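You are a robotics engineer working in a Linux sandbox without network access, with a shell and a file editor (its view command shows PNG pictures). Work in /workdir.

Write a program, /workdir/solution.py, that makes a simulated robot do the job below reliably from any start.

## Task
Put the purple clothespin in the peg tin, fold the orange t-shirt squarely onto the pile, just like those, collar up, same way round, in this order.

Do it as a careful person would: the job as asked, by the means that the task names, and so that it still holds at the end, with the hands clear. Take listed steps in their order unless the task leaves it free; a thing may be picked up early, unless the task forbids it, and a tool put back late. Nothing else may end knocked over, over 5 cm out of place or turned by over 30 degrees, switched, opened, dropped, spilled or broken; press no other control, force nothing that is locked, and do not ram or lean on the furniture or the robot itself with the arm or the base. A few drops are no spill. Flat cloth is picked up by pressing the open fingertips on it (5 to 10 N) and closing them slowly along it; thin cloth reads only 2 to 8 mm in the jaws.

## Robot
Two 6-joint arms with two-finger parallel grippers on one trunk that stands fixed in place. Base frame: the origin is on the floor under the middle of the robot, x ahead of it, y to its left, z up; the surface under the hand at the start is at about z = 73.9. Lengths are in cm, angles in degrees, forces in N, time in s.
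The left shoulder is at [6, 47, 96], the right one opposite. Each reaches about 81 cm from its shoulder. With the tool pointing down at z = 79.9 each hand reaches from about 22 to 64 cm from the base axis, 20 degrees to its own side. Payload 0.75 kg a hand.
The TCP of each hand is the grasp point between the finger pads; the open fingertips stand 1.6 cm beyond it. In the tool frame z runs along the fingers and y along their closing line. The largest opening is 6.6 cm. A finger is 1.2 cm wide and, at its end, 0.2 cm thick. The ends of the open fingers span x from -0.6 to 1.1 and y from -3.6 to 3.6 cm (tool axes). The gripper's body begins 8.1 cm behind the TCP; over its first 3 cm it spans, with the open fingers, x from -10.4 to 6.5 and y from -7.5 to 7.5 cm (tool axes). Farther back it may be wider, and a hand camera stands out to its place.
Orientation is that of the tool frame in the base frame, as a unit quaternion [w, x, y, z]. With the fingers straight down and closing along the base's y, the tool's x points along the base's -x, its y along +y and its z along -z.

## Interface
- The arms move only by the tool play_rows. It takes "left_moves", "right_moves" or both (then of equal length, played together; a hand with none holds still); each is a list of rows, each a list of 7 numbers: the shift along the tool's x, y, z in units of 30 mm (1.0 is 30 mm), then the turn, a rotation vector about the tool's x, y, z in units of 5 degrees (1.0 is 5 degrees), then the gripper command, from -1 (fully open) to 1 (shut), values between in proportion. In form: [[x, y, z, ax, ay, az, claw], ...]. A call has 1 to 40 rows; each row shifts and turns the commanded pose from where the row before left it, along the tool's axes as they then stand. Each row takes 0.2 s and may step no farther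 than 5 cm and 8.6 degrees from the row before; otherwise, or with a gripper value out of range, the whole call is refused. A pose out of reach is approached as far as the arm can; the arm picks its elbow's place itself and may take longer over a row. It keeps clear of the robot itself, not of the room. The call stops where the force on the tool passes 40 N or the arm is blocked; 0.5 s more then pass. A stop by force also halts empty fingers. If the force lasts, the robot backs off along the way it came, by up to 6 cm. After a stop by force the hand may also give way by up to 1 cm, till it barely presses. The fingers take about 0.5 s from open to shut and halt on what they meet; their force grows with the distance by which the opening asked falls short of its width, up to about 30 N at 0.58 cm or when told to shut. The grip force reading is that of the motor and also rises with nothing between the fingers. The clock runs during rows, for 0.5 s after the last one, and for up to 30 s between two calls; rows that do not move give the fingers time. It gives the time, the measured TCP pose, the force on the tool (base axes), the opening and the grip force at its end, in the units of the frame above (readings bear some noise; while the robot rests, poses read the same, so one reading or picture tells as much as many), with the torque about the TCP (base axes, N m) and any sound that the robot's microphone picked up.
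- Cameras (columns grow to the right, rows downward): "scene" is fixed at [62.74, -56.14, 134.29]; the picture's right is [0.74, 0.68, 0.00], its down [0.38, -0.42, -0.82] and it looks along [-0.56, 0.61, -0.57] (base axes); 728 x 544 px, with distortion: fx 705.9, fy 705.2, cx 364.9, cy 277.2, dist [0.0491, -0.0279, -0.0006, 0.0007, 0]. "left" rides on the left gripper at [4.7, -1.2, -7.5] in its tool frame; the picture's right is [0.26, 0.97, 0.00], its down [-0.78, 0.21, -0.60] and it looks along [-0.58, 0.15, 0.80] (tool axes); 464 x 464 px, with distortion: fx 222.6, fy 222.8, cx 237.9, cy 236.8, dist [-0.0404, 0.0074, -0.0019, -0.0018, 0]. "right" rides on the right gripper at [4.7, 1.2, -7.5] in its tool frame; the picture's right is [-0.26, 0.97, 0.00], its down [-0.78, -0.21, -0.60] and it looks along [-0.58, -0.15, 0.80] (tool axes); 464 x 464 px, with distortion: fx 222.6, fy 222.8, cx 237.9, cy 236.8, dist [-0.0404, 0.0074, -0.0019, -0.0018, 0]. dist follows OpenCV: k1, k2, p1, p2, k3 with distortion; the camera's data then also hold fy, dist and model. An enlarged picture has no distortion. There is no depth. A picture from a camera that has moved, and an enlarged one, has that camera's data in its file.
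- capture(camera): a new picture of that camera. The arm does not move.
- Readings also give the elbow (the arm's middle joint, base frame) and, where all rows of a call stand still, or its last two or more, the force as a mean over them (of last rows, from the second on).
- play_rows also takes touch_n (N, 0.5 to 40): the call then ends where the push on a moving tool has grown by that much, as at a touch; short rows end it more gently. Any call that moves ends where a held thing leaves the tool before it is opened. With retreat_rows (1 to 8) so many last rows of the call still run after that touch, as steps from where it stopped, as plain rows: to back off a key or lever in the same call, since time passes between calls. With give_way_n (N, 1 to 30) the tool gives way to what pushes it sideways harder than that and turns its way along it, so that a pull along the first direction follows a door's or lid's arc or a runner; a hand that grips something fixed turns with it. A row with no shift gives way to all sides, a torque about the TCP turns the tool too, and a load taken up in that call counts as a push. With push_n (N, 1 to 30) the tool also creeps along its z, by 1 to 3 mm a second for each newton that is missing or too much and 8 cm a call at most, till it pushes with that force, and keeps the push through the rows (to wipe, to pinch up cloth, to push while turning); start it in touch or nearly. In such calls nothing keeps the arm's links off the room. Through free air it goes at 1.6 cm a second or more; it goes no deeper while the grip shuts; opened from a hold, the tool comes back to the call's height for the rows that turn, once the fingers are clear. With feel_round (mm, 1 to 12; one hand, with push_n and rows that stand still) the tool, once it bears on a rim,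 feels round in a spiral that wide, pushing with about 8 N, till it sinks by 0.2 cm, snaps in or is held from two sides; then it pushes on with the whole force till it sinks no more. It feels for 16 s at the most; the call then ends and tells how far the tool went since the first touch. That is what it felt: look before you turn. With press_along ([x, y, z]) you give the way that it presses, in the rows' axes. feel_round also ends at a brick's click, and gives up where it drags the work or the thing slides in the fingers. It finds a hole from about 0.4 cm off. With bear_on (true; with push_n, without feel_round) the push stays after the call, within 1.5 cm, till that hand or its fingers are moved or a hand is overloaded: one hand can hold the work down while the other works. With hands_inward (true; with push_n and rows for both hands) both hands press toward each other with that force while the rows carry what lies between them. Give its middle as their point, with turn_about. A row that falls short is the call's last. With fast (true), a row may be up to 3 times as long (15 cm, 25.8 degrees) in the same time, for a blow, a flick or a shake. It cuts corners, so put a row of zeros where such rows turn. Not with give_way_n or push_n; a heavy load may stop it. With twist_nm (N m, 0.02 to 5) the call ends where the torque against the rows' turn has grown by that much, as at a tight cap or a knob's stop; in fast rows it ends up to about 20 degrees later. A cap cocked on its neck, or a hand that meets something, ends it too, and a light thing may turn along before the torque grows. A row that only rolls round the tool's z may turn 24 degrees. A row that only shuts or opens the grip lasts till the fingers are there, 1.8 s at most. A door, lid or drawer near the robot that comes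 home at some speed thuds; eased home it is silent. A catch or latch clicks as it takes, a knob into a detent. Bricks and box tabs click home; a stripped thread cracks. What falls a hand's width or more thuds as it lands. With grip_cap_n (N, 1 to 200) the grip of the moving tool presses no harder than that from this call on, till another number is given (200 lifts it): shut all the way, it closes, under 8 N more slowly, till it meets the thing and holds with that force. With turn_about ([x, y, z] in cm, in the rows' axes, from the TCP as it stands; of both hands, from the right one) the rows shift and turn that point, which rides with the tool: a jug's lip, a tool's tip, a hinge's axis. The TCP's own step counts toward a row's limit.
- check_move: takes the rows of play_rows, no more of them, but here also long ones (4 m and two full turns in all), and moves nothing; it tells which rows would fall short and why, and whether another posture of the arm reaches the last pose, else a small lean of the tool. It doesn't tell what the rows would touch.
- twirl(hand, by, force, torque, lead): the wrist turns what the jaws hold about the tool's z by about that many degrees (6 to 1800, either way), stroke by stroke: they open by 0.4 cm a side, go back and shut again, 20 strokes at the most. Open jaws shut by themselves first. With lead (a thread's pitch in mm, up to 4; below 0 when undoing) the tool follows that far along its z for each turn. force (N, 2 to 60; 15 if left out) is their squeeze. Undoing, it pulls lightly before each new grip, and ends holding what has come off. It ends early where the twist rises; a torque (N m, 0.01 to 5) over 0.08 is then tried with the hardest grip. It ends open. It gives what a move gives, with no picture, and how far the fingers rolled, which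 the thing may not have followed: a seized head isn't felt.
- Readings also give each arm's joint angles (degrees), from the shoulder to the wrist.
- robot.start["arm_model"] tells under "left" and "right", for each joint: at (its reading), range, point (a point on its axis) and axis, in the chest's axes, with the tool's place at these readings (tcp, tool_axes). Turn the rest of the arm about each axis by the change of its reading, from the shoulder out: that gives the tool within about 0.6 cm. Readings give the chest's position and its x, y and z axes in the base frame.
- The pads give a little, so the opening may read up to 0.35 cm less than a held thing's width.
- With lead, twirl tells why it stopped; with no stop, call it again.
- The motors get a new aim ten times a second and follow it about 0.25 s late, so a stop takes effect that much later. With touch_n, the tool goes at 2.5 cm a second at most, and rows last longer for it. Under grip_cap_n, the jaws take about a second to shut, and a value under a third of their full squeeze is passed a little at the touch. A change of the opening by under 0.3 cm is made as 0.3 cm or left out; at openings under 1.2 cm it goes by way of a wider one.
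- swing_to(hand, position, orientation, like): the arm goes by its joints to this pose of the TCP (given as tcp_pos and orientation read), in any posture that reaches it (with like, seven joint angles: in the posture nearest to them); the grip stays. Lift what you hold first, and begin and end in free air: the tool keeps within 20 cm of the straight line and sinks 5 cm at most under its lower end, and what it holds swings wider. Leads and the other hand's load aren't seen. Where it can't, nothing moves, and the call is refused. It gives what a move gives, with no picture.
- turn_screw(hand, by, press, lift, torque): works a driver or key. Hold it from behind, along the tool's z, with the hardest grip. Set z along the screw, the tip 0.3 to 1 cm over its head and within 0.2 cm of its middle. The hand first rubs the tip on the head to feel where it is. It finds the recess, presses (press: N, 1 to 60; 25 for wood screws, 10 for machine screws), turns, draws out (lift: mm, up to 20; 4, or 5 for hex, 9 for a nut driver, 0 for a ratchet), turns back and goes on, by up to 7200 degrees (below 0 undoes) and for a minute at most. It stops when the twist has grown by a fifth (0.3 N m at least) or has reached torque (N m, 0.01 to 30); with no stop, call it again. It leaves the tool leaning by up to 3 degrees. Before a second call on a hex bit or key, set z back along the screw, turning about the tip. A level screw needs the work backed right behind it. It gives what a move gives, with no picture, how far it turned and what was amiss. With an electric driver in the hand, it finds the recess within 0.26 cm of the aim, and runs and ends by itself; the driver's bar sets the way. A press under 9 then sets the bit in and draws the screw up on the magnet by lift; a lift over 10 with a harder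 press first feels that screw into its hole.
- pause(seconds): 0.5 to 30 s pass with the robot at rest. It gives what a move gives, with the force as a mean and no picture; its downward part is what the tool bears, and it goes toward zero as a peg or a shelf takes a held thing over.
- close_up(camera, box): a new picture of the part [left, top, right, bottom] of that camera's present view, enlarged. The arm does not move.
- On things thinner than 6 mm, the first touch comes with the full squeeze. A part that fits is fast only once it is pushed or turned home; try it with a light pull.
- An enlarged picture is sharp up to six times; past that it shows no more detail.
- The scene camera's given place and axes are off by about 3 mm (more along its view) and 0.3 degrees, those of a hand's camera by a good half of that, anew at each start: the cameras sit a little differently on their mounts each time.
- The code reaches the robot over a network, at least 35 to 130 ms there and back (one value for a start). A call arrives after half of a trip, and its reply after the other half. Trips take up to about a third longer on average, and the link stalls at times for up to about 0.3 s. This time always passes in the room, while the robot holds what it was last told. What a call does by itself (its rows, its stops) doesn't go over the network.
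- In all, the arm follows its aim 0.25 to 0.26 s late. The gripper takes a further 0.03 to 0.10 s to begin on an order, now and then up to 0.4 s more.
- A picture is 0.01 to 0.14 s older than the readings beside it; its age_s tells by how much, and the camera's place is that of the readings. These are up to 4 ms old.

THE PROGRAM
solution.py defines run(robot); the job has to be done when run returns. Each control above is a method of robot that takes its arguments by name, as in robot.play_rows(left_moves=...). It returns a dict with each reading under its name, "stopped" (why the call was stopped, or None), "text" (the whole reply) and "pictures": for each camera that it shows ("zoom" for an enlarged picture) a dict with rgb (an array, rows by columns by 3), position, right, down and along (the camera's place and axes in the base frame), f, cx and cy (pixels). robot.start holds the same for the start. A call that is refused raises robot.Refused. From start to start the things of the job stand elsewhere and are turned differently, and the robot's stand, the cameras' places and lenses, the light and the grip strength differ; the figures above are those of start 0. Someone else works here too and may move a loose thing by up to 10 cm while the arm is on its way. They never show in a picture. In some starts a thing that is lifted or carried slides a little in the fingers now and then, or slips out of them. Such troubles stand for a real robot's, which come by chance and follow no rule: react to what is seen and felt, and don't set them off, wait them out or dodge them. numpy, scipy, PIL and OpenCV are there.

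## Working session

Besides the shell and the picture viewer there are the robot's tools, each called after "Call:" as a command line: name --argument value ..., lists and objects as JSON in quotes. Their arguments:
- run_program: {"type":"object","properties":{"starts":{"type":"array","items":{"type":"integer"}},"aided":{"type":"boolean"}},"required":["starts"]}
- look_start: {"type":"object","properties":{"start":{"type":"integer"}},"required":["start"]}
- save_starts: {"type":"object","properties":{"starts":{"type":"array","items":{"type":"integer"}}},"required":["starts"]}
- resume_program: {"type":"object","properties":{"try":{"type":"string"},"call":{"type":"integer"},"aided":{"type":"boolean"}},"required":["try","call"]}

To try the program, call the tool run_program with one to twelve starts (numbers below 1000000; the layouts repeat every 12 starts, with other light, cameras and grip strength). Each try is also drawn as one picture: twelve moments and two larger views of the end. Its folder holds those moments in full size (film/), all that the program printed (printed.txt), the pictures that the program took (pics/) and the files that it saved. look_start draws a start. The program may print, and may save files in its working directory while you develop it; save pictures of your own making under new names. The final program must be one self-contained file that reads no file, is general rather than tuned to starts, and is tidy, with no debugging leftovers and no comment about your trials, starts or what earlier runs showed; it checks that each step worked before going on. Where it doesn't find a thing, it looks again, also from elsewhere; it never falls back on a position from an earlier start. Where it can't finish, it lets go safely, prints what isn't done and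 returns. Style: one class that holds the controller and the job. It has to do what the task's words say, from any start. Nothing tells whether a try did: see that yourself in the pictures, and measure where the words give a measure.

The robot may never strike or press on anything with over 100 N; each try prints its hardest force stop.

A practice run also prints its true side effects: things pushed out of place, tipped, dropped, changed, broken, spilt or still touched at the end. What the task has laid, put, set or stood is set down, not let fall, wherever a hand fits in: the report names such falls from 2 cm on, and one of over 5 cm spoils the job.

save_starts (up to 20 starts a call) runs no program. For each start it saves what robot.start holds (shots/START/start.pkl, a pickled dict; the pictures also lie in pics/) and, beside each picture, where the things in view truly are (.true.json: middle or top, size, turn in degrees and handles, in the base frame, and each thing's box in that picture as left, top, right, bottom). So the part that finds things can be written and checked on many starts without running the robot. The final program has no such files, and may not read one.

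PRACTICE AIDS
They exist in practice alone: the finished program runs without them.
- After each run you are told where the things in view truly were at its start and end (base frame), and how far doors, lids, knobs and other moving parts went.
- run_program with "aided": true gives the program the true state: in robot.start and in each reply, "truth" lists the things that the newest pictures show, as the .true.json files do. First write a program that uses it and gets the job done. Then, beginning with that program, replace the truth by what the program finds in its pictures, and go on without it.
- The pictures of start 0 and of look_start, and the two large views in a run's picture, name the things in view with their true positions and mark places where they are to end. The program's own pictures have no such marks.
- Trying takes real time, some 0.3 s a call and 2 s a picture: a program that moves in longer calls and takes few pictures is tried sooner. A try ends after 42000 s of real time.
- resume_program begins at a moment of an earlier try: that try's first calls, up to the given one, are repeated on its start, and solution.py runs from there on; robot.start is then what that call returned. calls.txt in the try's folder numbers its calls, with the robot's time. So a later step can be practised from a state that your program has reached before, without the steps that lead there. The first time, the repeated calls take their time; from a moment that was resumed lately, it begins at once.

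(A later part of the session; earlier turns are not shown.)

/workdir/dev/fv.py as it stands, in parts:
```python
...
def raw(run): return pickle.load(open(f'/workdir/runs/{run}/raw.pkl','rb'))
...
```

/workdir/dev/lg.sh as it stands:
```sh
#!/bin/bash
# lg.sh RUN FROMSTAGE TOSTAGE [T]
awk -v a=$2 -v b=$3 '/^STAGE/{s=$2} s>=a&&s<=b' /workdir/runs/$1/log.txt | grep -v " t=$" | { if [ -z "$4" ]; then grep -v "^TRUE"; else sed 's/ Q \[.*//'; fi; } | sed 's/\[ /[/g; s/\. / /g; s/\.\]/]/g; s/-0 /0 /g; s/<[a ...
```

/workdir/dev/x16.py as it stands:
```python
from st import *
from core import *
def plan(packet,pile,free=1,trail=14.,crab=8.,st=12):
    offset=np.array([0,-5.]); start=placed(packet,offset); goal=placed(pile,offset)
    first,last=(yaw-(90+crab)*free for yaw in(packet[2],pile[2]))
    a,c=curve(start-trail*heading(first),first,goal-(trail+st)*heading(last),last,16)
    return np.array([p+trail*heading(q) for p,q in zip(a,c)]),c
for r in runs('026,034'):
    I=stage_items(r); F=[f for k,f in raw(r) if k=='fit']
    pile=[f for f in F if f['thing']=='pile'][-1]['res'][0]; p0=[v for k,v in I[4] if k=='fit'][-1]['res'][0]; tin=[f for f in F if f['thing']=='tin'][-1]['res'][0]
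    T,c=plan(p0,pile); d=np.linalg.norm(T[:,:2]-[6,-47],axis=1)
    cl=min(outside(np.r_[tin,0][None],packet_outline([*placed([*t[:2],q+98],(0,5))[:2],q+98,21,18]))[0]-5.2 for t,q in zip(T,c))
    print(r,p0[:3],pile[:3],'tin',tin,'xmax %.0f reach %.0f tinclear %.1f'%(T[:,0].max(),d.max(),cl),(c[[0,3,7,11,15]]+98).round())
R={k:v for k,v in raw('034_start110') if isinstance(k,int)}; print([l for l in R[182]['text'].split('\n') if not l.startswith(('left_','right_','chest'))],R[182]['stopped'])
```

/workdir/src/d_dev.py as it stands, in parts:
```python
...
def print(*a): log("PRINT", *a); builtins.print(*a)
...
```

```bash
cd /workdir/dev; cat st.py ps.py fv.py cv.py sn.py base.py fake.py; ls ../runs/034*109*; cat ../runs/034*109*/printed.txt | tail -30
```

```text
"""st.py RUNNO STAGES : last fit of each stage, + truth of sleeve/hem corners in the neck's frame"""
from ev import *
def stage_items(r):
    S=pickle.load(open(f'/workdir/runs/{r}/states.pkl','rb')); b={k:v[0] for k,v in S.items()}; out={}; n=0
    for k,v in raw(r):
        if isinstance(k,int): n=k
        out.setdefault(max(s for s in b if b[s]<n or s==min(b)),[]).append((k,v))
    return out
if __name__=='__main__':
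    T=[]; stages=list(map(int,sys.argv[2].split(',')))
    for r in runs(sys.argv[1]):
        I=stage_items(r); line=r[9:]
        for s in range(2,7):
            if s not in I: continue
            F=[v for k,v in I[s] if k=='fit']; R=[tr(v,'orange') for k,v in I[s] if isinstance(k,int) and tr(v,'orange')]
            if not F: continue
            x=F[-1]['res'][0]
            if s in stages: T.append(tile(F[-1],f'{r[9:]} s{s}',px=266 if len(stages)>1 else 400))
            if s==2: line+=f' yaw {x[2]:.0f} w {x[4:6]} {x[7:9]}'
            if s==3: line+=f' size {x[3:5]}'
            if R and s!=4:
                d=np.array(R[-1]['own_corners'])-R[-1]['neck']; L=np.c_[d@core.heading(x[2]),d@core.heading(x[2]+90)]
                line+=f' |{s} '+' '.join(f'{a:.0f},{b:.0f}' for a,b in L)
        print(line)
    sheet(T,6 if len(stages)>1 else 4)
from ev import *
for r in runs(sys.argv[1]):
    L=open(f'/workdir/runs/{r}/log.txt').read().split('\n'); o=r[9:]; prev=''
    for l in L:
        if l.startswith('STAGE'): o+=' |'+l.split()[1]
        elif l.startswith('PRINT'): o+=' '+l[:80]
        elif l[:1].isdigit() and 'g=' in l:
            name=l.split()[1].split('<')[0]; g=[(float(a),int(b)) for a,b in re.findall(r'g=([\d.]+)/(-?\d+)',l)]
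            if name in('pinch','scoop','pick_peg') and min(g)[0]<1.5 and prev!=name+'c': o+=' '+','.join(f'{a:.2f}'[1 if a<1 else 0:]+(f'/{b}' if b<20 else '') for a,b in g); name+='c'
            if name=='slide' and prev=='press': o+=' S'
            if 'stopped' in l: o+=f' STOP{l.split()[0]}({name} '+l.split('stopped')[1][:52]+')'
            if '!!' in l: o+=f' !!{l.split()[0]}{name}'
            prev=name
    print(o)
"""fv.py RUN[:i,j..] ... : ortho mosaics of the fits"""
import sys; sys.path[:0]=['/workdir/dev','/workdir/src']
from u import *
from top import sheet
import core
def raw(run): return pickle.load(open(f'/workdir/runs/{run}/raw.pkl','rb'))
def dec(v): return {**v,'rgb':cv2.imdecode(v['rgb'],1)}
def tile(f,label='',half=None,px=400,cam=None):
    out=getattr(core,f['outline'])(f['res'][0]); c=(out.max(0)+out.min(0))/2
    half=half or max((out.max(0)-out.min(0))[:2])/2+6; s=px/2/half; z=np.mean(f['args'][1])
    box=(c[0]-half,c[0]+half,c[1]-half,c[1]+half)
    V=[dec(v) for v in f['views']]
    ims=[ortho(v,z,*box,s=s) for v in V]
    if len(ims)==3:
        if cam is not None: im=ims[cam]
        else:
            sc=[((i[...,0].astype(int)-i[...,2])>50).sum() for i in ims]; im=ims[int(np.argmax(sc))]
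    else: im=ims[0]
    im=grid(im,box[1],box[3],s)
    P=np.c_[(box[3]-out[:,1])*s,(box[1]-out[:,0])*s].round().astype(np.int32)
    cv2.polylines(im,[P],True,(0,0,255),1); cv2.putText(im,label,(30,im.shape[0]-5),0,.45,(0,0,255))
    return im
if __name__=='__main__':
    T=[]
    for a in sys.argv[1:]:
        run,_,w=a.partition(':'); F=[f for k,f in raw(run) if k=='fit' and f['thing']!='tin']
        for i in (map(int,w.split(',')) if w else range(len(F))): T.append(tile(F[i],f'{run} {i}'))
    sheet(T,4)
"""cv.py [H] RUN:call,call ... : captured pictures by call number"""
import sys; sys.path[:0]=['/workdir/dev','/workdir/src']
from fv import *
a=sys.argv[1:]; H=int(a.pop(0)) if a[0].isdigit() else 400
rows=[[]];w=0
for x in a:
    run,_,c=x.partition(':'); R={k:v for k,v in raw(run) if isinstance(k,int)}
    for n in map(int,c.split(',')):
        i=dec(R[n]['pic'])['rgb']; i=cv2.resize(i,(int(i.shape[1]*H/i.shape[0]),H),interpolation=cv2.INTER_AREA)
        cv2.putText(i,f'{run} {n}',(3,14),0,.5,(0,0,255),1)
        if w+i.shape[1]>1610: rows.append([]);w=0
        rows[-1].append(i);w+=i.shape[1]
R=[np.hstack(r) for r in rows]; W=max(r.shape[1] for r in R)
save('a',np.vstack([np.pad(r,((0,0),(0,W-r.shape[1]),(0,0))) for r in R]))
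"""sn.py RUN CAM x y z half [tag] [px]: crops of all captures of a camera round a world point"""
from ev import *
run,cam=sys.argv[1:3]; c=np.array(list(map(float,sys.argv[3:6]))); half=float(sys.argv[6]); tag=sys.argv[7] if sys.argv[7:] else ''; px=int(sys.argv[8]) if sys.argv[8:] else 320
L={int(l.split()[0]):l for l in open(f'/workdir/runs/{run}/log.txt') if l[0].isdigit()}; T=[]
for k,v in raw(run):
    if isinstance(k,int) and 'pic' in v and f' {cam} ' in L[k] and re.search(tag,L[k]):
        p=dec(v['pic']); i=p['rgb']
        if half:
            q=proj(p,c); r=half*p['f']/np.linalg.norm(c-p['position']); s=px/2/r
            i=cv2.warpAffine(i,np.array([[s,0,px/2-s*q[0]],[0,s,px/2-s*q[1]]]),(px,px),flags=cv2.INTER_CUBIC)
        else: i=cv2.resize(i,(px*i.shape[1]//i.shape[0],px),interpolation=cv2.INTER_AREA)
        cv2.putText(i,str(k),(3,14),0,.5,(0,0,255)); T.append(i)
        t=tr(v,'orange')
        if t: print(k,*np.array(t['own_corners']),t['neck'],t['top_z'])
sheet(T,1600//px)
import time, pickle
import numpy as np
import cv2
np.set_printoptions(suppress=True)
import builtins
_LOG=[]
def print(*a): _LOG.append(' '.join(str(x) for x in a))
from scipy.spatial.transform import Rotation as Rot

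HANDS = ("left", "right")
SHOULDER = {"left": np.array([6., 47., 96.]), "right": np.array([6., -47., 96.])}
DOWN = Rot.from_matrix(np.diag([-1., 1., -1.]))
UP = np.array([0., 0., 1.])
TIP = 1.6

def heading(deg):
    return np.array([np.cos(np.radians(deg)), np.sin(np.radians(deg)), 0.])

def leaned(R, lean, toward):
    return Rot.from_rotvec(np.radians(lean) * heading(toward - 90)) * R

def tool(yaw=0., lean=0., toward=0.):
    return leaned(Rot.from_euler("z", yaw, degrees=True) * DOWN, lean, toward)

def margin(h, tip, R):
    w = np.asarray(tip) - (20 + TIP) * R.apply(UP) - SHOULDER[h]
    r, z = np.hypot(w[0], w[1]), w[2]
    low = np.radians(10.)
    if np.arctan2(z, r) > low:
        return 60.4 - np.hypot(r, z)
    return 29.9 - np.hypot(max(r - 30.6 * np.cos(low), 0), z - 30.6 * np.sin(low))

def azimuth(h, p):
    d = np.asarray(p) - SHOULDER[h]
    return np.degrees(np.arctan2(d[1], d[0]))

def reach(h, tip, R, toward=None, spare=1.2):
    toward = azimuth(h, tip) if toward is None else toward
    best = (-99, R)
    for lean in np.arange(0, 60, .5):
        S = leaned(R, lean, toward); m = margin(h, tip, S)
        if m >= spare: return S
        if m > best[0]: best = (m, S)
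    print("  !! reach", h, np.round(tip, 1), best[0])
    return best[1]

class Ctl:
    def __init__(self, robot):
        self.robot = robot
        self.last = robot.start
        self.truth = {}
        self.log = []
        self.n = 0
        self.t0 = time.time()
        if "left_tcp_pos" not in self.last:
            self.last = robot.pause(seconds=.5); self.n += 1
        self.cmd = {h: self.pose(h) for h in HANDS}
        self.gap = {h: (self.last[h+"_finger_gap"] if self.last[h+"_grasp_force"] < 5 else 0.) for h in HANDS}
        self.keep(robot.start); self.keep(self.last)
    def keep(self, r):
        for x in r.get("truth", []):
            if "centre" in x and not (x["name"].startswith("folded") and x["foot_top_z"][1]-x["foot_top_z"][0] > 2.25): self.truth[x["name"]] = x
    def pose(self, h):
        q = self.last[h + "_orientation"]; R = Rot.from_quat(q[1:] + q[:1])
        return np.array(self.last[h + "_tcp_pos"], float) + TIP * R.apply(UP), R
    def note(self, r, tag, hands=HANDS):
        self.n += 1
        self.keep(r)
        if "left_tcp_pos" in r: self.last = r
        self.log.append((tag, r, {h: (self.cmd[h][0].copy(), self.cmd[h][1].as_matrix()) for h in HANDS}))
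        s = f"{self.n} {tag} t={r.get('time_s')} w={time.time()-self.t0:.0f} {r.get('stopped') or ''}"
        for h in hands:
            p, R = self.pose(h)
            s += f"\n    {h[0]} p={p.round(2)} d={(p-self.cmd[h][0]).round(2)} dr={np.degrees((R*self.cmd[h][1].inv()).as_rotvec()).round(1)} lean={np.degrees(np.arccos(min(1,-R.apply(UP)[2]))):.0f} F={self.last[h+'_force']} gap={self.last[h+'_finger_gap']} g={self.last[h+'_grasp_force']}"
        extra = [x for x in r["text"].split("chest axes")[-1].split("\n")[1:] if not x.startswith("stop")]
        print(s, *extra, *["\n  !! " + x[:5] + x[51:] for x in r["text"].split("\n") if "out of reach" in x])
        return r
    def rows(self, h, path):
        p, R = self.cmd[h]; p = p - TIP * R.apply(UP); out = []
        for q, S, g in path:
            q = q - TIP * S.apply(UP)
            out.append([*(R.inv().apply(q - p) / 3), *(np.degrees((R.inv() * S).as_rotvec()) / 5), np.clip(1 - g / 3.3, -1, 1)])
            p, R = q, S
        return [[float(v) for v in r] for r in out]
    def play(self, paths, tag="play", **kw):
        n = len(next(iter(paths.values())))
        for i in range(0, n, 40):
            args = {h + "_moves": self.rows(h, P[i:i+40]) for h, P in paths.items()}
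            r = self.robot.play_rows(**args, **kw)
            for h, P in paths.items():
                e = P[i:i+40][-1]; self.cmd[h] = (np.array(e[0]), e[1]); self.gap[h] = e[2]
            self.note(r, tag, list(paths))
            for h in paths:
                p, R = self.cmd[h]; d = self.pose(h)[0] - p
                if "push_n" in kw:
                    a = R.apply(kw.get("press_along", UP)); self.cmd[h] = (p + a * (d @ a), R)
                elif r["stopped"] or "hand out of reach" in r["text"] and np.linalg.norm(d) > 2: self.cmd[h] = self.pose(h)
            if r["stopped"]: break
        return r
    def through(self, ways, step=4., turn=8., hold=0, tag="go", **kw):
        """ways: hand -> list of (tip, R or None, gap or None)"""
        cur = {h: (*self.cmd[h], self.gap[h]) for h in ways}
        P = {h: [] for h in ways}
        for k in range(len(next(iter(ways.values())))):
            nxt = {}
            for h in ways:
                w = list(ways[h][k]) + [None] * 2
                nxt[h] = tuple(cur[h][i] if w[i] is None else w[i] for i in range(3))
            n = int(np.ceil(max([1e-3] + [np.linalg.norm(np.array(nxt[h][0]) - cur[h][0]) / step for h in ways] + [np.degrees((nxt[h][1] * cur[h][1].inv()).magnitude()) / turn for h in ways])))
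            for h in ways:
                p0, R0, _ = cur[h]; p0 = np.array(p0, float); w = (nxt[h][1] * R0.inv()).as_rotvec()
                P[h] += [(p0 + (np.array(nxt[h][0]) - p0) * t, Rot.from_rotvec(w * t) * R0, nxt[h][2]) for t in np.arange(1, n + 1) / n]
            cur = nxt
        return self.play({h: v + v[-1:] * hold for h, v in P.items()}, tag, **kw)
    def go(self, T, **kw):
        return self.through({h: [t] for h, t in T.items()}, **kw)
    def snap(self, *cams):
        for c in cams:
            r = self.robot.capture(camera=c)
            self.note(r, "snap " + c, [])
        return r["pictures"][c]
    def zoom(self, box):
        r = self.robot.close_up(camera="scene", box=box)
        self.note(r, "zoom", [])
    def pinch(self, hands, push=6):
        g0 = max(self.gap[h] for h in hands)
        gaps = [g0] * 2 + list(np.arange(g0 - .9, 1., -.9)) + [0, 0]
        return self.play({h: [(*self.cmd[h], g) for g in gaps] for h in hands}, "pinch", push_n=push)
    def shirt(self):
        s = self.truth["orange t-shirt"]; C = np.array(s["own_corners"])
        print("   shirt", s["own_corners"], s["neck"], s["top_z"], "Q", s["corners"])
        return C, np.array(s["neck"])
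    def dump(self):
        pickle.dump(self.log, open("log.pkl", "wb")); open("log.txt","w").write("\n".join(_LOG)+"\n")

def joints(h, tip, R):
    w = np.asarray(tip) - (20 + TIP) * R.apply(UP) - SHOULDER[h]
    r, d = np.hypot(w[0], w[1]), np.linalg.norm(w); q1 = np.degrees(np.arctan2(w[1], w[0])); e = np.arctan2(w[2], r)
    up = e + np.arccos(np.clip((30.6**2 + d*d - 900) / (61.2 * d), -1, 1)); fo = e - np.arccos(np.clip((900 + d*d - 30.6**2) / (60 * d), -1, 1))
    f = heading(q1) * np.cos(fo) + UP * np.sin(fo); a = heading(q1 + 90)
    M = Rot.from_matrix(np.array([np.cross(a, f), a, f]).T).inv() * R
    return np.array([q1, 78.76 - np.degrees(up), 11.24 + np.degrees(up - fo), *M.as_euler("ZYZ", degrees=True)])
import sys,pickle,numpy as np
sys.path.insert(0,'/workdir'); sys.path.insert(0,'/workdir/dev')
from u import start,truth
from scipy.spatial.transform import Rotation as Rot
class Fake:
    class Refused(Exception): pass
    def __init__(s,n):
        s.start=start(n); s.start['truth']=truth(n); s.r={k:v for k,v in s.start.items() if k!='pictures'}; s.r['stopped']=None; s.r['text']=''
    def play_rows(s,**k):
        s.r=dict(s.r)
        for h in('left','right'):
            if h+'_moves' in k:
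                q=s.r[h+'_orientation'];R=Rot.from_quat(q[1:]+q[:1]);p=np.array(s.r[h+'_tcp_pos'])
                assert len(k[h+'_moves'])<=40
                for w in k[h+'_moves']:
                    w=np.array(w); assert np.linalg.norm(w[:3])*3<=5 and np.linalg.norm(w[3:6])*5<=8.6,w
                    p=p+R.apply(w[:3]*3);R=R*Rot.from_rotvec(np.radians(w[3:6]*5))
                q=list(R.as_quat());s.r[h+'_orientation']=q[3:]+q[:3];s.r[h+'_tcp_pos']=list(p);s.r[h+'_finger_gap']=max(.3,3.3*(1-w[6]));s.r[h+'_force']=[0,0,k.get('push_n',0)]
        return s.r
    def pause(s,**k): return s.r
    def capture(s,camera): return dict(text='',pictures={camera:s.start['pictures'][camera]})
    def close_up(s,camera,box): return dict(text='',pictures={'zoom':s.start['pictures'][camera]})
if __name__=='__main__':
    import os; os.chdir('/tmp'); import solution
    for n in sys.argv[1:]: solution.run(Fake(int(n)))
calls.txt
film
film.png
log.txt
pics
printed.txt
raw.pkl
solution.py
states.pkl
```

```bash
cd /workdir/dev; python3 x16.py; python3 ev.py 034; python3 yw.py 034
```

```text
026_start0 [35.3  2.3  6.1] [ 47.6 -40.5  19.9] tin [ 24.3 -25.6] xmax 47 reach 52 tinclear 2.9 [10. 20. 26. 26. 20.]
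026_start1 [43.6  9.2 16.8] [ 49.4 -50.7 -20.7] tin [ 26.8 -49.4] xmax 65 reach 64 tinclear 10.8 [ 24.  37.  39.  22. -21.]
026_start2 [42.4 13.3 13.6] [ 55.3 -50.8 -31.6] tin [ 33.4 -42.1] xmax 76 reach 72 tinclear 10.8 [ 25.  44.  48.  29. -32.]
026_start3 [41.9  9.4 11.1] [ 55.6 -37.   17.4] tin [ 30.4 -23.6] xmax 56 reach 62 tinclear 6.1 [15. 25. 31. 28. 17.]
026_start4 [37.2  2.3 10.8] [ 48.7 -44.6  17.6] tin [ 27.2 -31.7] xmax 48 reach 54 tinclear 2.5 [14. 21. 25. 24. 18.]
026_start5 [42.4 12.7 15.4] [ 56.4 -28.2   5.3] tin [ 33.5 -22.4] xmax 63 reach 69 tinclear 8.3 [24. 42. 49. 38.  5.]
026_start6 [36.   6.1  8.1] [ 52.4 -40.9  25.6] tin [ 23.7 -33. ] xmax 51 reach 56 tinclear 8.5 [12. 20. 27. 29. 26.]
026_start7 [40.5  5.6  3.8] [ 48.  -42.4  -1.4] tin [ 25.1 -36.7] xmax 56 reach 58 tinclear 9.1 [11. 28. 34. 25. -1.]
026_start8 [44.  11.3  5.6] [ 54.7 -36.4  -6.5] tin [ 29.7 -25.6] xmax 65 reach 68 tinclear 12.0 [16. 37. 45. 32. -7.]
026_start9 [42.2  7.5  5.1] [ 53.6 -43.8  -9.2] tin [ 31.2 -34.4] xmax 65 reach 64 tinclear 9.5 [16. 37. 45. 32. -9.]
026_start10 [43.7  7.3  3.8] [ 57.5 -43.1  11. ] tin [ 32.6 -38.4] xmax 60 reach 61 tinclear 9.6 [11. 26. 34. 29. 11.]
026_start11 [42.8  8.6  7.4] [ 53.6 -55.3   3.7] tin [ 32.9 -41.9] xmax 58 reach 61 tinclear 5.7 [13. 24. 29. 22.  4.]
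034_start109 [42.9 10.1 10.4] [ 49.5 -50.7 -20.4] tin [ 26.8 -49.2] xmax 65 reach 63 tinclear 10.8 [ 19.  35.  39.  23. -20.]
034_start110 [43.   8.5 14.2] [ 55.4 -50.9 -31.2] tin [ 33.5 -42.3] xmax 76 reach 72 tinclear 10.8 [ 26.  45.  50.  31. -31.]
034_start111 [41.6  9.2  6.9] [ 55.7 -36.6  18.7] tin [ 30.6 -23.6] xmax 55 reach 62 tinclear 5.6 [12. 23. 30. 29. 19.]
034_start112 [36.5  5.8 13.3] [ 48.6 -44.5  17.4] tin [ 27.  -31.7] xmax 48 reach 56 tinclear 2.7 [16. 22. 25. 24. 17.]
034_start114 [35.7  9.8 13.7] [ 52.4 -40.6  25.3] tin [ 23.8 -32.7] xmax 51 reach 59 tinclear 8.4 [16. 22. 26. 27. 25.]
034_start118 [43.4 11.3 11.6] [ 57.2 -43.1  10.4] tin [ 32.5 -38.2] xmax 60 reach 65 tinclear 9.5 [17. 28. 33. 27. 10.]
['time_s: 240.9', 'right hand out of reach, approached as far as the arm can: row 19 (row 19: joint 2 at its end (1 is at the shoulder); short by 0.6 cm and 0.0 degrees)', "right joints allow a turn about the tool's z of: [230.0, -110.0]"] None
start109 mid [-0.2 -0.6  1.3] neck [ 8.8 -0.9] top 4.0 Q [-10.3  -9. ] [ 7.7 -9.2] [10.7  7.6] [-9.7  8.4]
start110 mid [-3.7 34.8 -2.8] neck [ 0.5 44.1] top -0.1 Q [ 8.9 39.7] [ 0.6 22.4] [-8.4 47.4] [-15.3  29.4]
start111 mid [-0.4 -0.1  1.3] neck [10.6 -0.7] top 3.6 Q [-10.7  -7.7] [ 9.  -9.1] [11.4  7.4] [-9.9  9.7]
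start112 mid [0.  0.1 1.4] neck [10.6 -1.4] top 3.5 Q [-10.   -7.1] [ 9.9 -9.6] [9.8 9.2] [-8.4  9.5]
start114 mid [-0.2 -0.6  1.4] neck [9.6 0.1] top 4.0 Q [-9.5 -8.7] [ 9.6 -8.7] [10.3  8.1] [-10.1   7.7]
start118 mid [-0.3 -0.7  1.4] neck [10.7  0.3] top 3.8 Q [-8.8 -9.1] [10.3 -9.1] [10.   7.8] [-10.4   7.8]
034_start109 start  10.4 (Q   9.9 ax  11.6) bear   6.2 dist 61 pile -20.4 (-21) err fit  -3.1 Q  -3.7 ax  -1.9 off -0.2 -0.6 size [20.4 17.9] [18.7 17.6] pileerr -0.7  0.3
034_start111 start   6.9 (Q   6.1 ax  10.1) bear  17.1 dist 48 pile  18.7 ( 16) err fit  -5.8 Q  -5.2 ax  -3.0 off  0.0 -0.0 size [21.3 17.6] [20.2 17.3] pileerr -0.5 -0.3
034_start112 start  13.3 (Q  13.4 ax  13.7) bear  13.5 dist 52 pile  17.4 ( 16) err fit  -3.9 Q  -3.3 ax  -7.9 off  0.5  0.2 size [20.2 17.8] [19.2 18.1] pileerr -0.5  0.0
034_start114 start  13.7 (Q  12.2 ax  16.8) bear  18.2 dist 53 pile  25.3 ( 24) err fit   0.7 Q   0.1 ax   4.1 off -0.0 -0.6 size [20.4 17. ] [18.8 17. ] pileerr -0.8 -0.1
034_start118 start  11.6 (Q  12.0 ax  16.4) bear  14.2 dist 56 pile  10.4 ( 10) err fit   2.5 Q   1.5 ax   5.2 off  0.1 -0.5 size [20.3 17.3] [19.  17.6] pileerr -0.6 -0.4
```

View /workdir/pics/a.png

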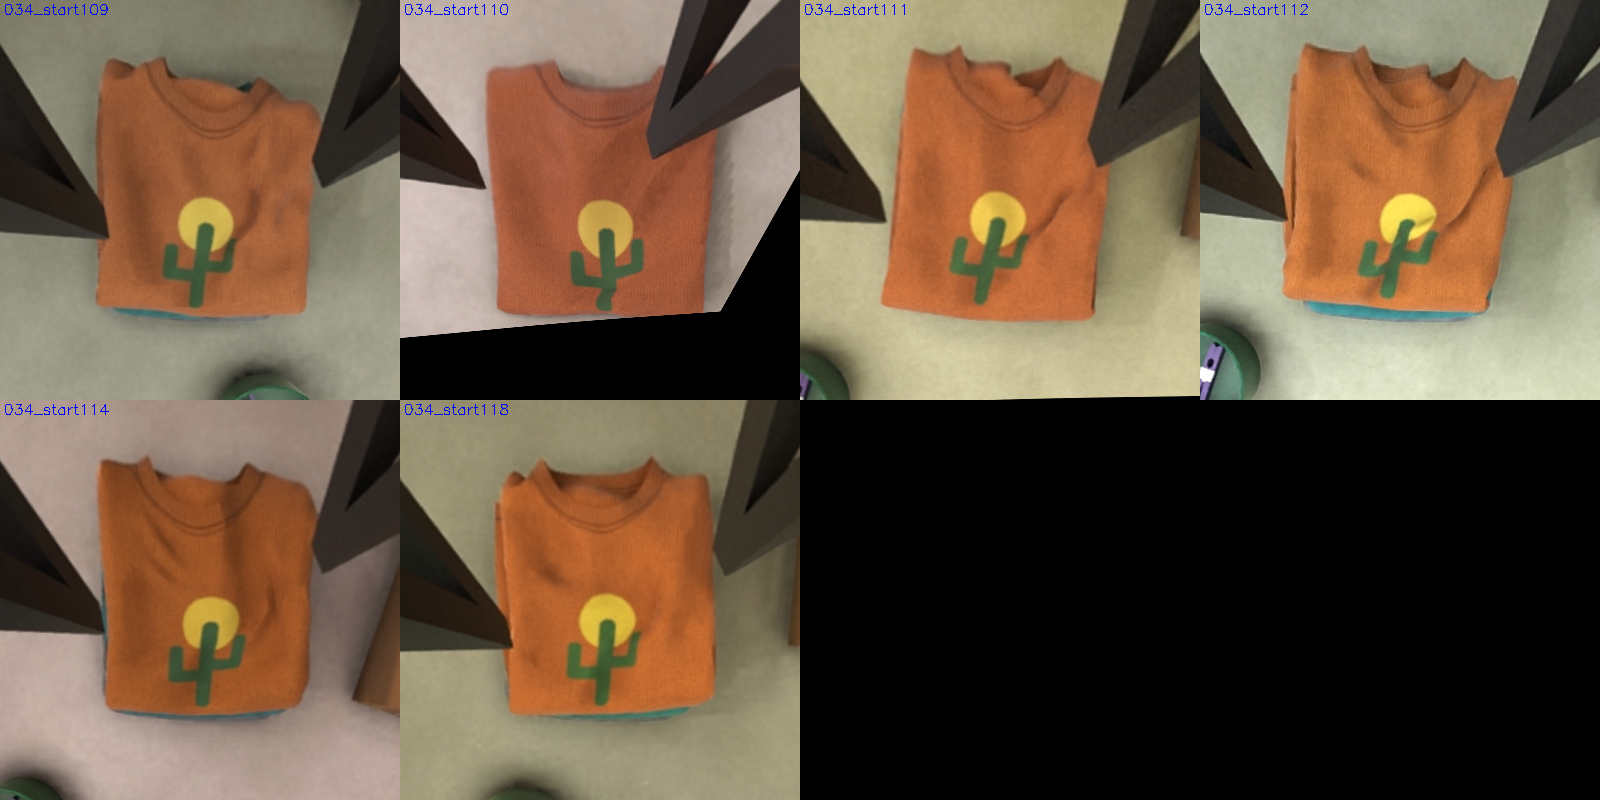

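View /workdir/runs/034_start109/film.png

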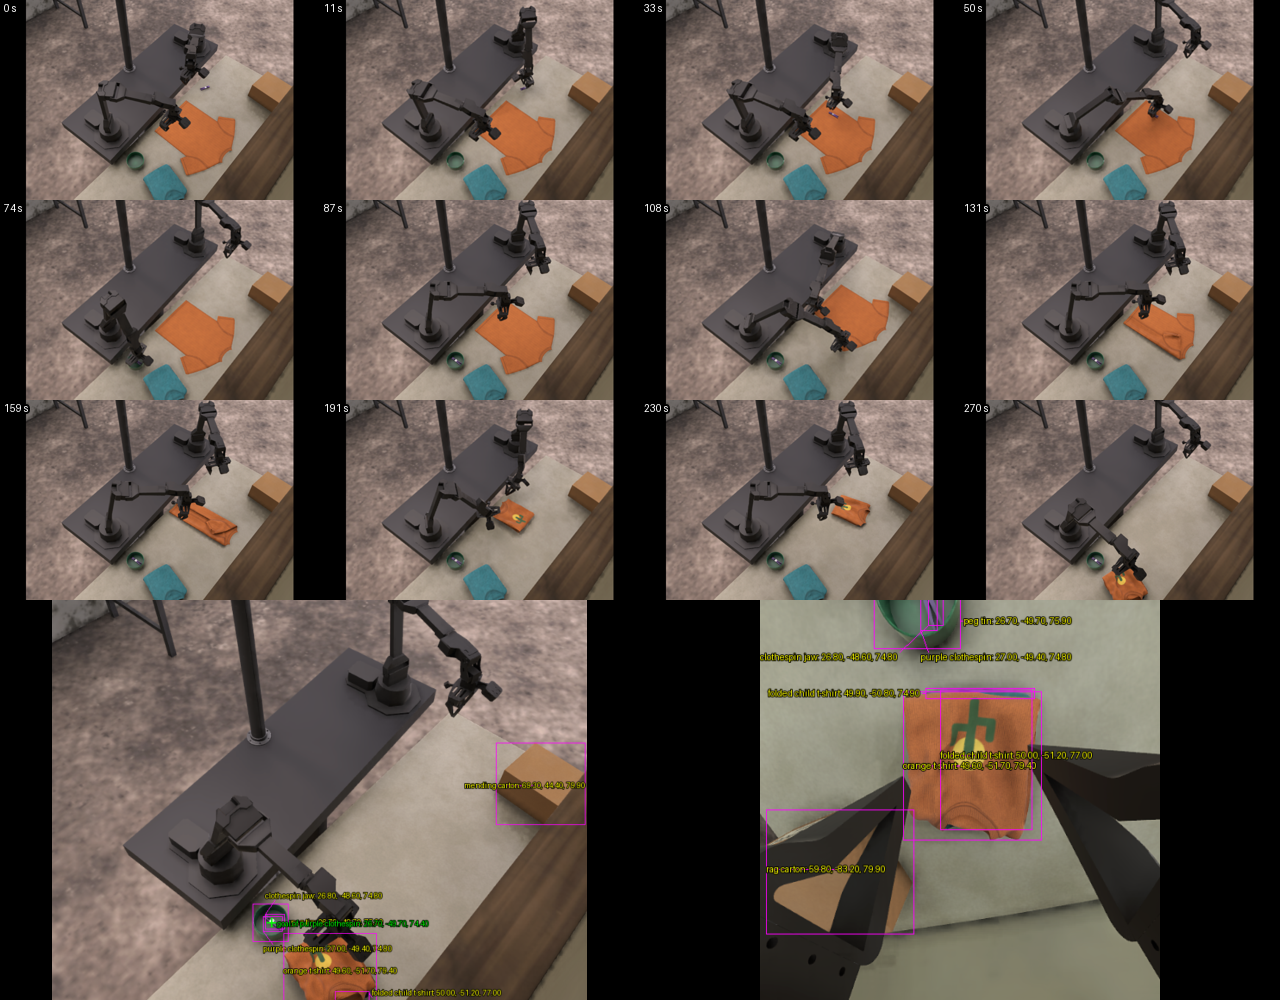

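```bash
cd /workdir/dev; ./lg.sh 034_start110 5 6 | tail -22; python3 ps.py 034,030; grep -h "out of reach\|!!" ../runs/0[23]*/log.txt | cut -c1-330 | tail -12
```

```text
180 scoop t=234.2 | r [45.2 4.2 75.7] d=[1 -0.9 0.4] l=40 F=[-4 -5 3] g=5.99/0
181 scoop t=236.3 | r [44.4 4.1 74.4] d=[-0.2 0.9 0.6] l=41 F=[3 6 5] g=0.76/21
182 tow_onto_pile t=240.9 | r [73.6 -23.2 76.2] d=[19.6 32.5 -3 ] l=42 F=[1 0 1] g=0.68/18 !! rightrm can: row 19 (row 19: joint 2 at its end (1 is at the shoulder); short by 0.6
PRINT Stopped because row 1 steps farther than a row can; nothing moved Not done: laying it on the pile; making it smooth and square there
183 press t=242.6 | l [36.1 37.8 99.1] d=[0 0 -0.9] l=1 F=[0 -1 0] g=6.59/0
184 press t=243.8 | l [36 37.8 98.5] d=[0 0 -0] l=1 F=[2 -1 0] g=6.59/0
185 press t=245.1 | l [35.9 37.8 98 ] d=[-0.1 0 -0.1] l=1 F=[1 -1 1] g=6.59/0
186 press t=246.3 | l [36 37.8 97.3] d=[0 0 -0.1] l=1 F=[0 0 1] g=6.59/0
187 press t=247.5 | l [36 37.8 96.7] d=[0 0 -0.2] l=1 F=[1 -1 2] g=6.59/0
188 press t=248.7 | l [36 37.8 96 ] d=[0 0 -0.1] l=1 F=[0 0 1] g=6.59/0
189 press t=249.9 | l [36 37.8 95.4] d=[0 0 -0.2] l=1 F=[0 -1 1] g=6.59/0
190 press t=251.1 | l [36.1 37.8 94.7] d=[0 0 -0.1] l=1 F=[1 1 2] g=6.59/0
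191 press t=252.3 | l [36.1 37.8 94.1] d=[0.1 0 -0.1] l=1 F=[0 0 1] g=6.59/0
192 press t=253.5 | l [36.1 37.8 93.4] d=[0 0 -0.2] l=1 F=[1 0 0] g=6.59/0
193 give_up t=255.0 | l [36.1 37.7 93.3] d=[0 -0.1 0.4] l=1 F=[0 0 1] g=2.99/0
194 press t=256.2 | r [73.7 -23.2 76 ] d=[0 0 -0.2] l=43 F=[1 1 1] g=0.68/19 !! rightrm can: row 3 (row 3: joint 2 at its end (1 is at the shoulder); short by 0.0 c
195 press t=257.4 | r [73.6 -23.2 75.7] d=[-0.1 -0.1 0.1] l=43 F=[0 0 2] g=0.68/18 !! rightrm can: row 2 (row 2: joint 2 at its end (1 is at the shoulder); short by 0.0 c
196 press t=258.4 | r [73.6 -23.3 75.5] d=[-0.1 -0.1 0.3] l=43 F=[2 0 1] g=0.68/18 !! rightrm can: row 2 (row 2: joint 2 at its end (1 is at the shoulder); short by 0.0 c
197 press t=259.4 | r [73.6 -23.3 75.3] d=[-0.1 -0.2 0.3] l=43 F=[3 1 2] g=0.68/18 !! rightrm can: row 2 (row 2: joint 2 at its end (1 is at the shoulder); short by 0.0 c
198 press t=260.6 | r [73.6 -23.4 75 ] d=[-0.1 -0.2 0.3] l=44 F=[4 2 4] g=0.68/19 !! rightrm can: row 3 (row 3: joint 2 at its end (1 is at the shoulder); short by 0.0 c
199 give_up t=262.0 | r [73.7 -23.3 75.1] d=[0.1 -0.2 0.6] l=53 F=[1 -1 7] g=2.97/0
200 rise t=263.4 | r [72.8 -23.6 86.8] d=[-0.9 -0.5 -2.8] l=50 F=[-1 -1 -1] g=2.99/0
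0 |0 1.22/12 1.19/14 |1 S .22,.18 |2 .18,.22 |3 .25,.18 !!154let_go |4 .36 |5 .76/10 |6
5 |0 1.30/15 1.22/16 |1 S .22,.22 |2 .18,.32 |3 S .22,.25 |4 .29 |5 1.01 |6
7 |0 1.19/13 1.20/13 |1 S .20,.21 |2 .23,.20 |3 .32,.26 !!158let_go |4 .34 |5 .78 |6
8 |0 1.24/16 1.27/14 |1 S .00,.21 .23 |2 .23,.51/6 |3 .26,.29 |4 .38 |5 .92 |6
9 |0 1.19/13 1.23/13 |1 S .22,.20 |2 .18,.20 |3 S .26,.24 !!160let_go |4 .33 |5 .88 |6
11 |0 1.21/12 1.25/12 |1 S .22,.18 |2 .22,.20 |3 S .28,.29 |4 .34 |5 .97 |6
109 |0 1.21/15 1.25/14 |1 S .20,.23 |2 .20,.20 |3 .23,.35 |4 .43 |5 .90 |6
110 |0 1.15/14 1.22/12 |1 S .22,.18 |2 .18,.34 |3 .31,.32 |4 .34 |5 .76 !!182tow_onto_pile PRINT Stopped because row 1 steps farther than a row can; nothing moved. Not don !!194press !!195press !!196press !!197press !!198press
111 |0 1.26/16 1.26/15 |1 S .22,.20 |2 .20,.20 |3 .32,.30 !!140pinchc |4 .38/6 |5 .88 |6
112 |0 1.25/11 1.25/11 |1 S .19,.19 |2 .19,.34 |3 .23,.27 !!140pinchc !!148let_go |4 .34 |5 .91 |6
114 |0 1.18/12 1.22/12 |1 S .23,.23 |2 .19,.42 |3 .30,.38 |4 .42/5 |5 .99 |6
118 |0 1.30/14 1.30/15 |1 S .23,.23 |2 .20,.22 |3 .27,.34 !!143pinchc |4 .38 |5 .99 |6
158 let_go<lay_collar_over t=176.7 | l [23.9 9.5 76.1] d=[ 0.2 -0.8 -3.7] l=36 F=[ 1 -1 -2] g=1.59/0 | r [23.6 -7.8 75.1] d=[ 0.9 0.6 -4.7] l=36 F=[ 3 2 -2] g=1.63/0 !! rightrm can: row 5 (row 5: the arm would meet the robot's body; short by 1.0 cm and
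160 let_go<lay_collar_over t=186.8 | l [24. 5.6 75.4] d=[ 1.1 -0.6 -4.8] l=36 F=[ 2 -3 -1] g=1.56/0 | r [ 24.7 -11.6 76.2] d=[ 0.7 0.3 -4.6] l=36 F=[ 2 1 -1] g=1.63/0 !! left m can: row 4 (row 4: the arm would meet the robot's body; short by 0.6 cm and 0
182 tow_onto_pile<stack_packet t=240.9 | r [ 73.6 -23.2 76.2] d=[19.6 32.5 -3. ] l=42 F=[1 0 1] g=0.68/18 !! rightrm can: row 19 (row 19: joint 2 at its end (1 is at the shoulder); short by 0.6
194 press<give_up t=256.2 | r [ 73.7 -23.2 76. ] d=[ 0. -0. -0.2] l=43 F=[1 1 1] g=0.68/19 !! rightrm can: row 3 (row 3: joint 2 at its end (1 is at the shoulder); short by 0.0 c
195 press<give_up t=257.4 | r [ 73.6 -23.2 75.7] d=[-0.1 -0.1 0.1] l=43 F=[0 0 2] g=0.68/18 !! rightrm can: row 2 (row 2: joint 2 at its end (1 is at the shoulder); short by 0.0 c
196 press<give_up t=258.4 | r [ 73.6 -23.3 75.5] d=[-0.1 -0.1 0.3] l=43 F=[2 0 1] g=0.68/18 !! rightrm can: row 2 (row 2: joint 2 at its end (1 is at the shoulder); short by 0.0 c
197 press<give_up t=259.4 | r [ 73.6 -23.3 75.3] d=[-0.1 -0.2 0.3] l=43 F=[3 1 2] g=0.68/18 !! rightrm can: row 2 (row 2: joint 2 at its end (1 is at the shoulder); short by 0.0 c
198 press<give_up t=260.6 | r [ 73.6 -23.4 75. ] d=[-0.1 -0.2 0.3] l=44 F=[4 2 4] g=0.68/19 !! rightrm can: row 3 (row 3: joint 2 at its end (1 is at the shoulder); short by 0.0 c
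140 pinch<lay_collar_over t=155.7 | l [62. 6.3 73.2] d=[ 0.6 -0.4 0.5] l=36 F=[0 0 6] g=0.32/33 | r [61.6 -7.9 73.4] d=[0.2 0.6 0.6] l=34 F=[-5 -2 7] g=0.3/33 !! left m can: row 2 (row 2: joint 2 at its end (1 is at the shoulder); short by 0.0 cm
140 pinch<lay_collar_over t=174.8 | l [63. 6.5 74. ] d=[ 0.4 -0.6 0.6] l=40 F=[0 0 6] g=0.23/33 | r [60.6 -8.1 73.5] d=[0.2 0.4 0.5] l=34 F=[-3 -1 6] g=0.27/33 !! left m can: row 2 (row 2: joint 2 at its end (1 is at the shoulder); short by 0.0 cm
148 let_go<lay_collar_over t=191.5 | l [25.1 6.8 75.2] d=[ 1.6 -0.9 -4.7] l=36 F=[ 2 -1 -1] g=1.63/0 | r [24.2 -9.4 75.1] d=[ 2. 1.1 -4.3] l=36 F=[1 1 0] g=1.63/0 !! rightrm can: row 3 (row 3: the arm would meet the robot's body; short by 0.3 cm and
143 pinch<lay_collar_over t=159.6 | l [63.3 6.7 74.6] d=[ 0.4 -0.4 0.5] l=39 F=[-2 1 6] g=0.27/23 | r [63.3 -7.1 75.1] d=[0. 0.7 0.7] l=36 F=[0 1 5] g=0.34/23 !! left m can: row 2 (row 2: joint 2 at its end (1 is at the shoulder); short by 0.0 cm
```

```bash
cd /workdir/dev; for s in 109 114; do ./lg.sh 034_start$s 3 3 | tail -14; done; cat ../src/x_chk.py; python3 - <<'E'
from ev import *
R=[v for k,v in raw('034_start109') if isinstance(k,int)]
for t in R[-1]['truth']:
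    if 'shirt' in t['name']: print(t)
E
```

```text
LM [0 -0.1]
145 pinch t=172.8 | l [63.3 8.6 74.4] d=[0.1 -0.6 0.6] l=34 F=[-5 2 7] g=0.23/26 | r [63.3 -6.1 75 ] d=[0.2 0.3 0.6] l=39 F=[-5 -2 7] g=0.35/27
146 pinch t=174.2 | l [62.7 8.7 74.6] d=[-0.6 0.1 -2.2] l=33 F=[2 -2 0] g=0.23/27 | r [62.8 -6.2 75.1] d=[-0.5 -0.2 -2.3] l=38 F=[1 2 -2] g=0.35/27
147 lay_collar_over t=176.3 | l [66.5 8.5 86.4] d=[-0.4 -0.3 0.8] l=37 F=[-5 2 1] g=0.23/27 | r [66.6 -5.9 87 ] d=[-0.5 0.3 0.8] l=42 F=[-4 -2 0] g=0.35/27
148 carry t=180.1 | l [34.8 8.2 80 ] d=[-0.1 -0.1 -0.1] l=34 F=[2 -2 -2] g=0.23/27 | r [35.2 -6.8 80.6] d=[0.1 -0.2 -0.1] l=33 F=[2 3 -1] g=0.35/27
LM [1.9 -1.4]
LM [2.1 -1.2]
151 carry t=182.2 | l [27.5 6.3 77.4] d=[0.5 -0.3 1 ] l=37 F=[1 0 1] g=0.23/28 | r [27.8 -8.4 77.6] d=[0.5 -0.1 0.7] l=36 F=[1 1 0] g=0.31/26
152 settle t=183.1 | l [27.3 6.5 76.5] d=[0.6 -0.4 0.2] l=37 F=[2 -1 1] g=0.23/27 | r [27.5 -8.2 77.3] d=[0.6 0.1 0.6] l=36 F=[0 0 1] g=0.31/27
153 settle t=183.9 | r [27.4 -8.3 76.9] d=[0.7 0.1 0.2] l=36 F=[1 0 1] g=0.31/27
154 let_go t=190.9 | l [24.5 8 79.4] d=[0.3 -0.1 -0.9] l=36 F=[1 0 -3] g=1.64/0 | r [24.7 -9.9 80 ] d=[0.4 -0.2 -0.8] l=36 F=[0 1 -2] g=1.64/0
155 rise t=191.7 | l [24.3 8.3 82.4] d=[0.1 0.2 -0.8] l=36 F=[0 0 -1] g=1.64/0 | r [24.4 -10.1 82.3] d=[0.1 -0.4 -0.9] l=35 F=[0 0 -1] g=1.64/0
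156 survey t=194.9 | l [36.5 18.9 98.4] d=[-0.5 -0.1 -0.8] l=1 F=[0 0 -2] g=6.59/0 | r [36.5 -18.9 98.5] d=[-0.5 0.1 -0.7] l=1 F=[1 0 -2] g=6.59/0
FIT shirt [36.1 -0.1 179.9 20.7 18 ] cov 1.00 out 0.00 guess [36.2 -0.7 181 ]
LM [0.1 0.2]
146 pinch t=171.8 | l [61.4 9.2 73.3] d=[-0.2 -0.6 0.6] l=34 F=[0 1 5] g=0.3/21 | r [62.3 -5.4 74.3] d=[-0.2 1.2 0.7] l=37 F=[-4 -1 7] g=0.38/21
147 pinch t=173.2 | l [60.8 9.3 74 ] d=[-0.7 0.1 -1.7] l=32 F=[3 -2 -2] g=0.3/21 | r [61.8 -5.3 74.8] d=[-0.5 0.1 -1.9] l=36 F=[5 4 -2] g=0.34/21
148 lay_collar_over t=175.2 | l [66.2 8.2 85.2] d=[-0.8 -0.7 0.6] l=38 F=[-4 2 1] g=0.3/21 | r [66.5 -5.2 86.2] d=[-0.5 0.6 0.8] l=43 F=[-6 -3 0] g=0.34/21
149 carry t=179.0 | l [34.8 8.8 78.9] d=[-0.2 0 -0.2] l=33 F=[2 -3 -1] g=0.3/21 | r [34.9 -5.8 79.7] d=[-0.1 0.1 -0.2] l=33 F=[2 2 0] g=0.34/21
LM [1.9 0.8]
LM [2 1.2]
152 carry t=181.1 | l [27.3 8.7 76.2] d=[0.1 -0.2 1 ] l=37 F=[0 0 0] g=0.3/21 | r [27.5 -5.3 77 ] d=[0.4 0.5 1 ] l=37 F=[1 1 0] g=0.34/22
153 settle t=181.9 | l [27.1 8.8 75.4] d=[0.1 -0.3 0.2] l=36 F=[0 0 1] g=0.3/21 | r [27.2 -5.6 76.4] d=[0.4 0.7 0.4] l=37 F=[1 1 2] g=0.34/21
154 settle t=182.7 | r [27.1 -5.7 76.1] d=[0.3 0.8 0.2] l=37 F=[0 1 2] g=0.34/21
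155 let_go t=185.1 | l [24.7 10.4 78.6] d=[0.1 0 -0.7] l=36 F=[0 -1 -2] g=1.6/0 | r [24.6 -7.5 79.1] d=[0.2 0.2 -0.8] l=36 F=[2 1 -2] g=1.63/0
156 rise t=185.9 | l [24.5 10.6 82.1] d=[-0.1 0.2 -0.7] l=36 F=[2 0 -2] g=1.6/0 | r [24.4 -7.6 82.2] d=[0 0.1 -0.7] l=36 F=[1 1 -2] g=1.63/0
157 survey t=189.1 | l [36.4 18.9 97.9] d=[-0.6 -0.1 -1 ] l=1 F=[0 -1 -1] g=6.61/0 | r [36.5 -18.6 97.8] d=[-0.5 0.4 -1.1] l=1 F=[0 0 -1] g=6.57/0
FIT shirt [36.2 1.1 176 20.4 17.6] cov 1.00 out 0.00 guess [36.2 1.6 180.1]
def probe(s):
    s.park("left", "right")
    def ok(h, tip, turn):
        t = s.robot.check_move(**{h + "_moves": s.rows(h, [(np.array([34, tip[1], 85.]), turn, 0), (tip, turn, 0)])})["text"]
        return "short" not in t or "none" in t.lower() and "meet" not in t, t
    print(ok("right", np.array([30, 5, 76.]), tool()))
    for z in (0, 1.5):
        print("hem", z, [(x, next((l for l in range(0, 45, 3) if "meet" not in ok("right", np.array([x, 5, 73. + z]), tool(0, l, 180))[1]), None)) for x in (20, 21.5, 23, 24.5)])
    print("half", [(x, next((l for l in range(-24, 45, 4) if "meet" not in ok("left", np.array([x, 7, 74.5]), leaned(tool(52, 32, -128), l, 142))[1]), None)) for x in (19, 20.5, 22, 23.5)])
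Dev.put_peg_away = probe
{'name': 'orange t-shirt', 'centre': [49.6, -51.7, 79.4], 'corners': [[53.9, -62.6, 78.2], [62.7, -47.9, 80.3], [44.0, -39.9, 80.3], [37.2, -55.9, 78.4]], 'top_z': 82.1, 'own_corners': [[59.3, -52.5, 79.7], [55.2, -57.3, 79.2], [54.6, -49.9, 79.0], [52.3, -58.2, 80.9]], 'lies_open': 0.26, 'neck': [57.9, -55.2, 78.3]}
{'name': 'folded child t-shirt', 'centre': [50.0, -51.2, 77.0], 'size': [18.9, 22.9, 2.1], 'yaw': -111.0, 'tilt': 0, 'foot_top_z': [76.0, 78.1]}
{'name': 'folded child t-shirt', 'centre': [49.9, -50.8, 74.9], 'size': [18.9, 22.9, 2.1], 'yaw': -113.0, 'tilt': 0, 'foot_top_z': [73.7, 76.2]}
```

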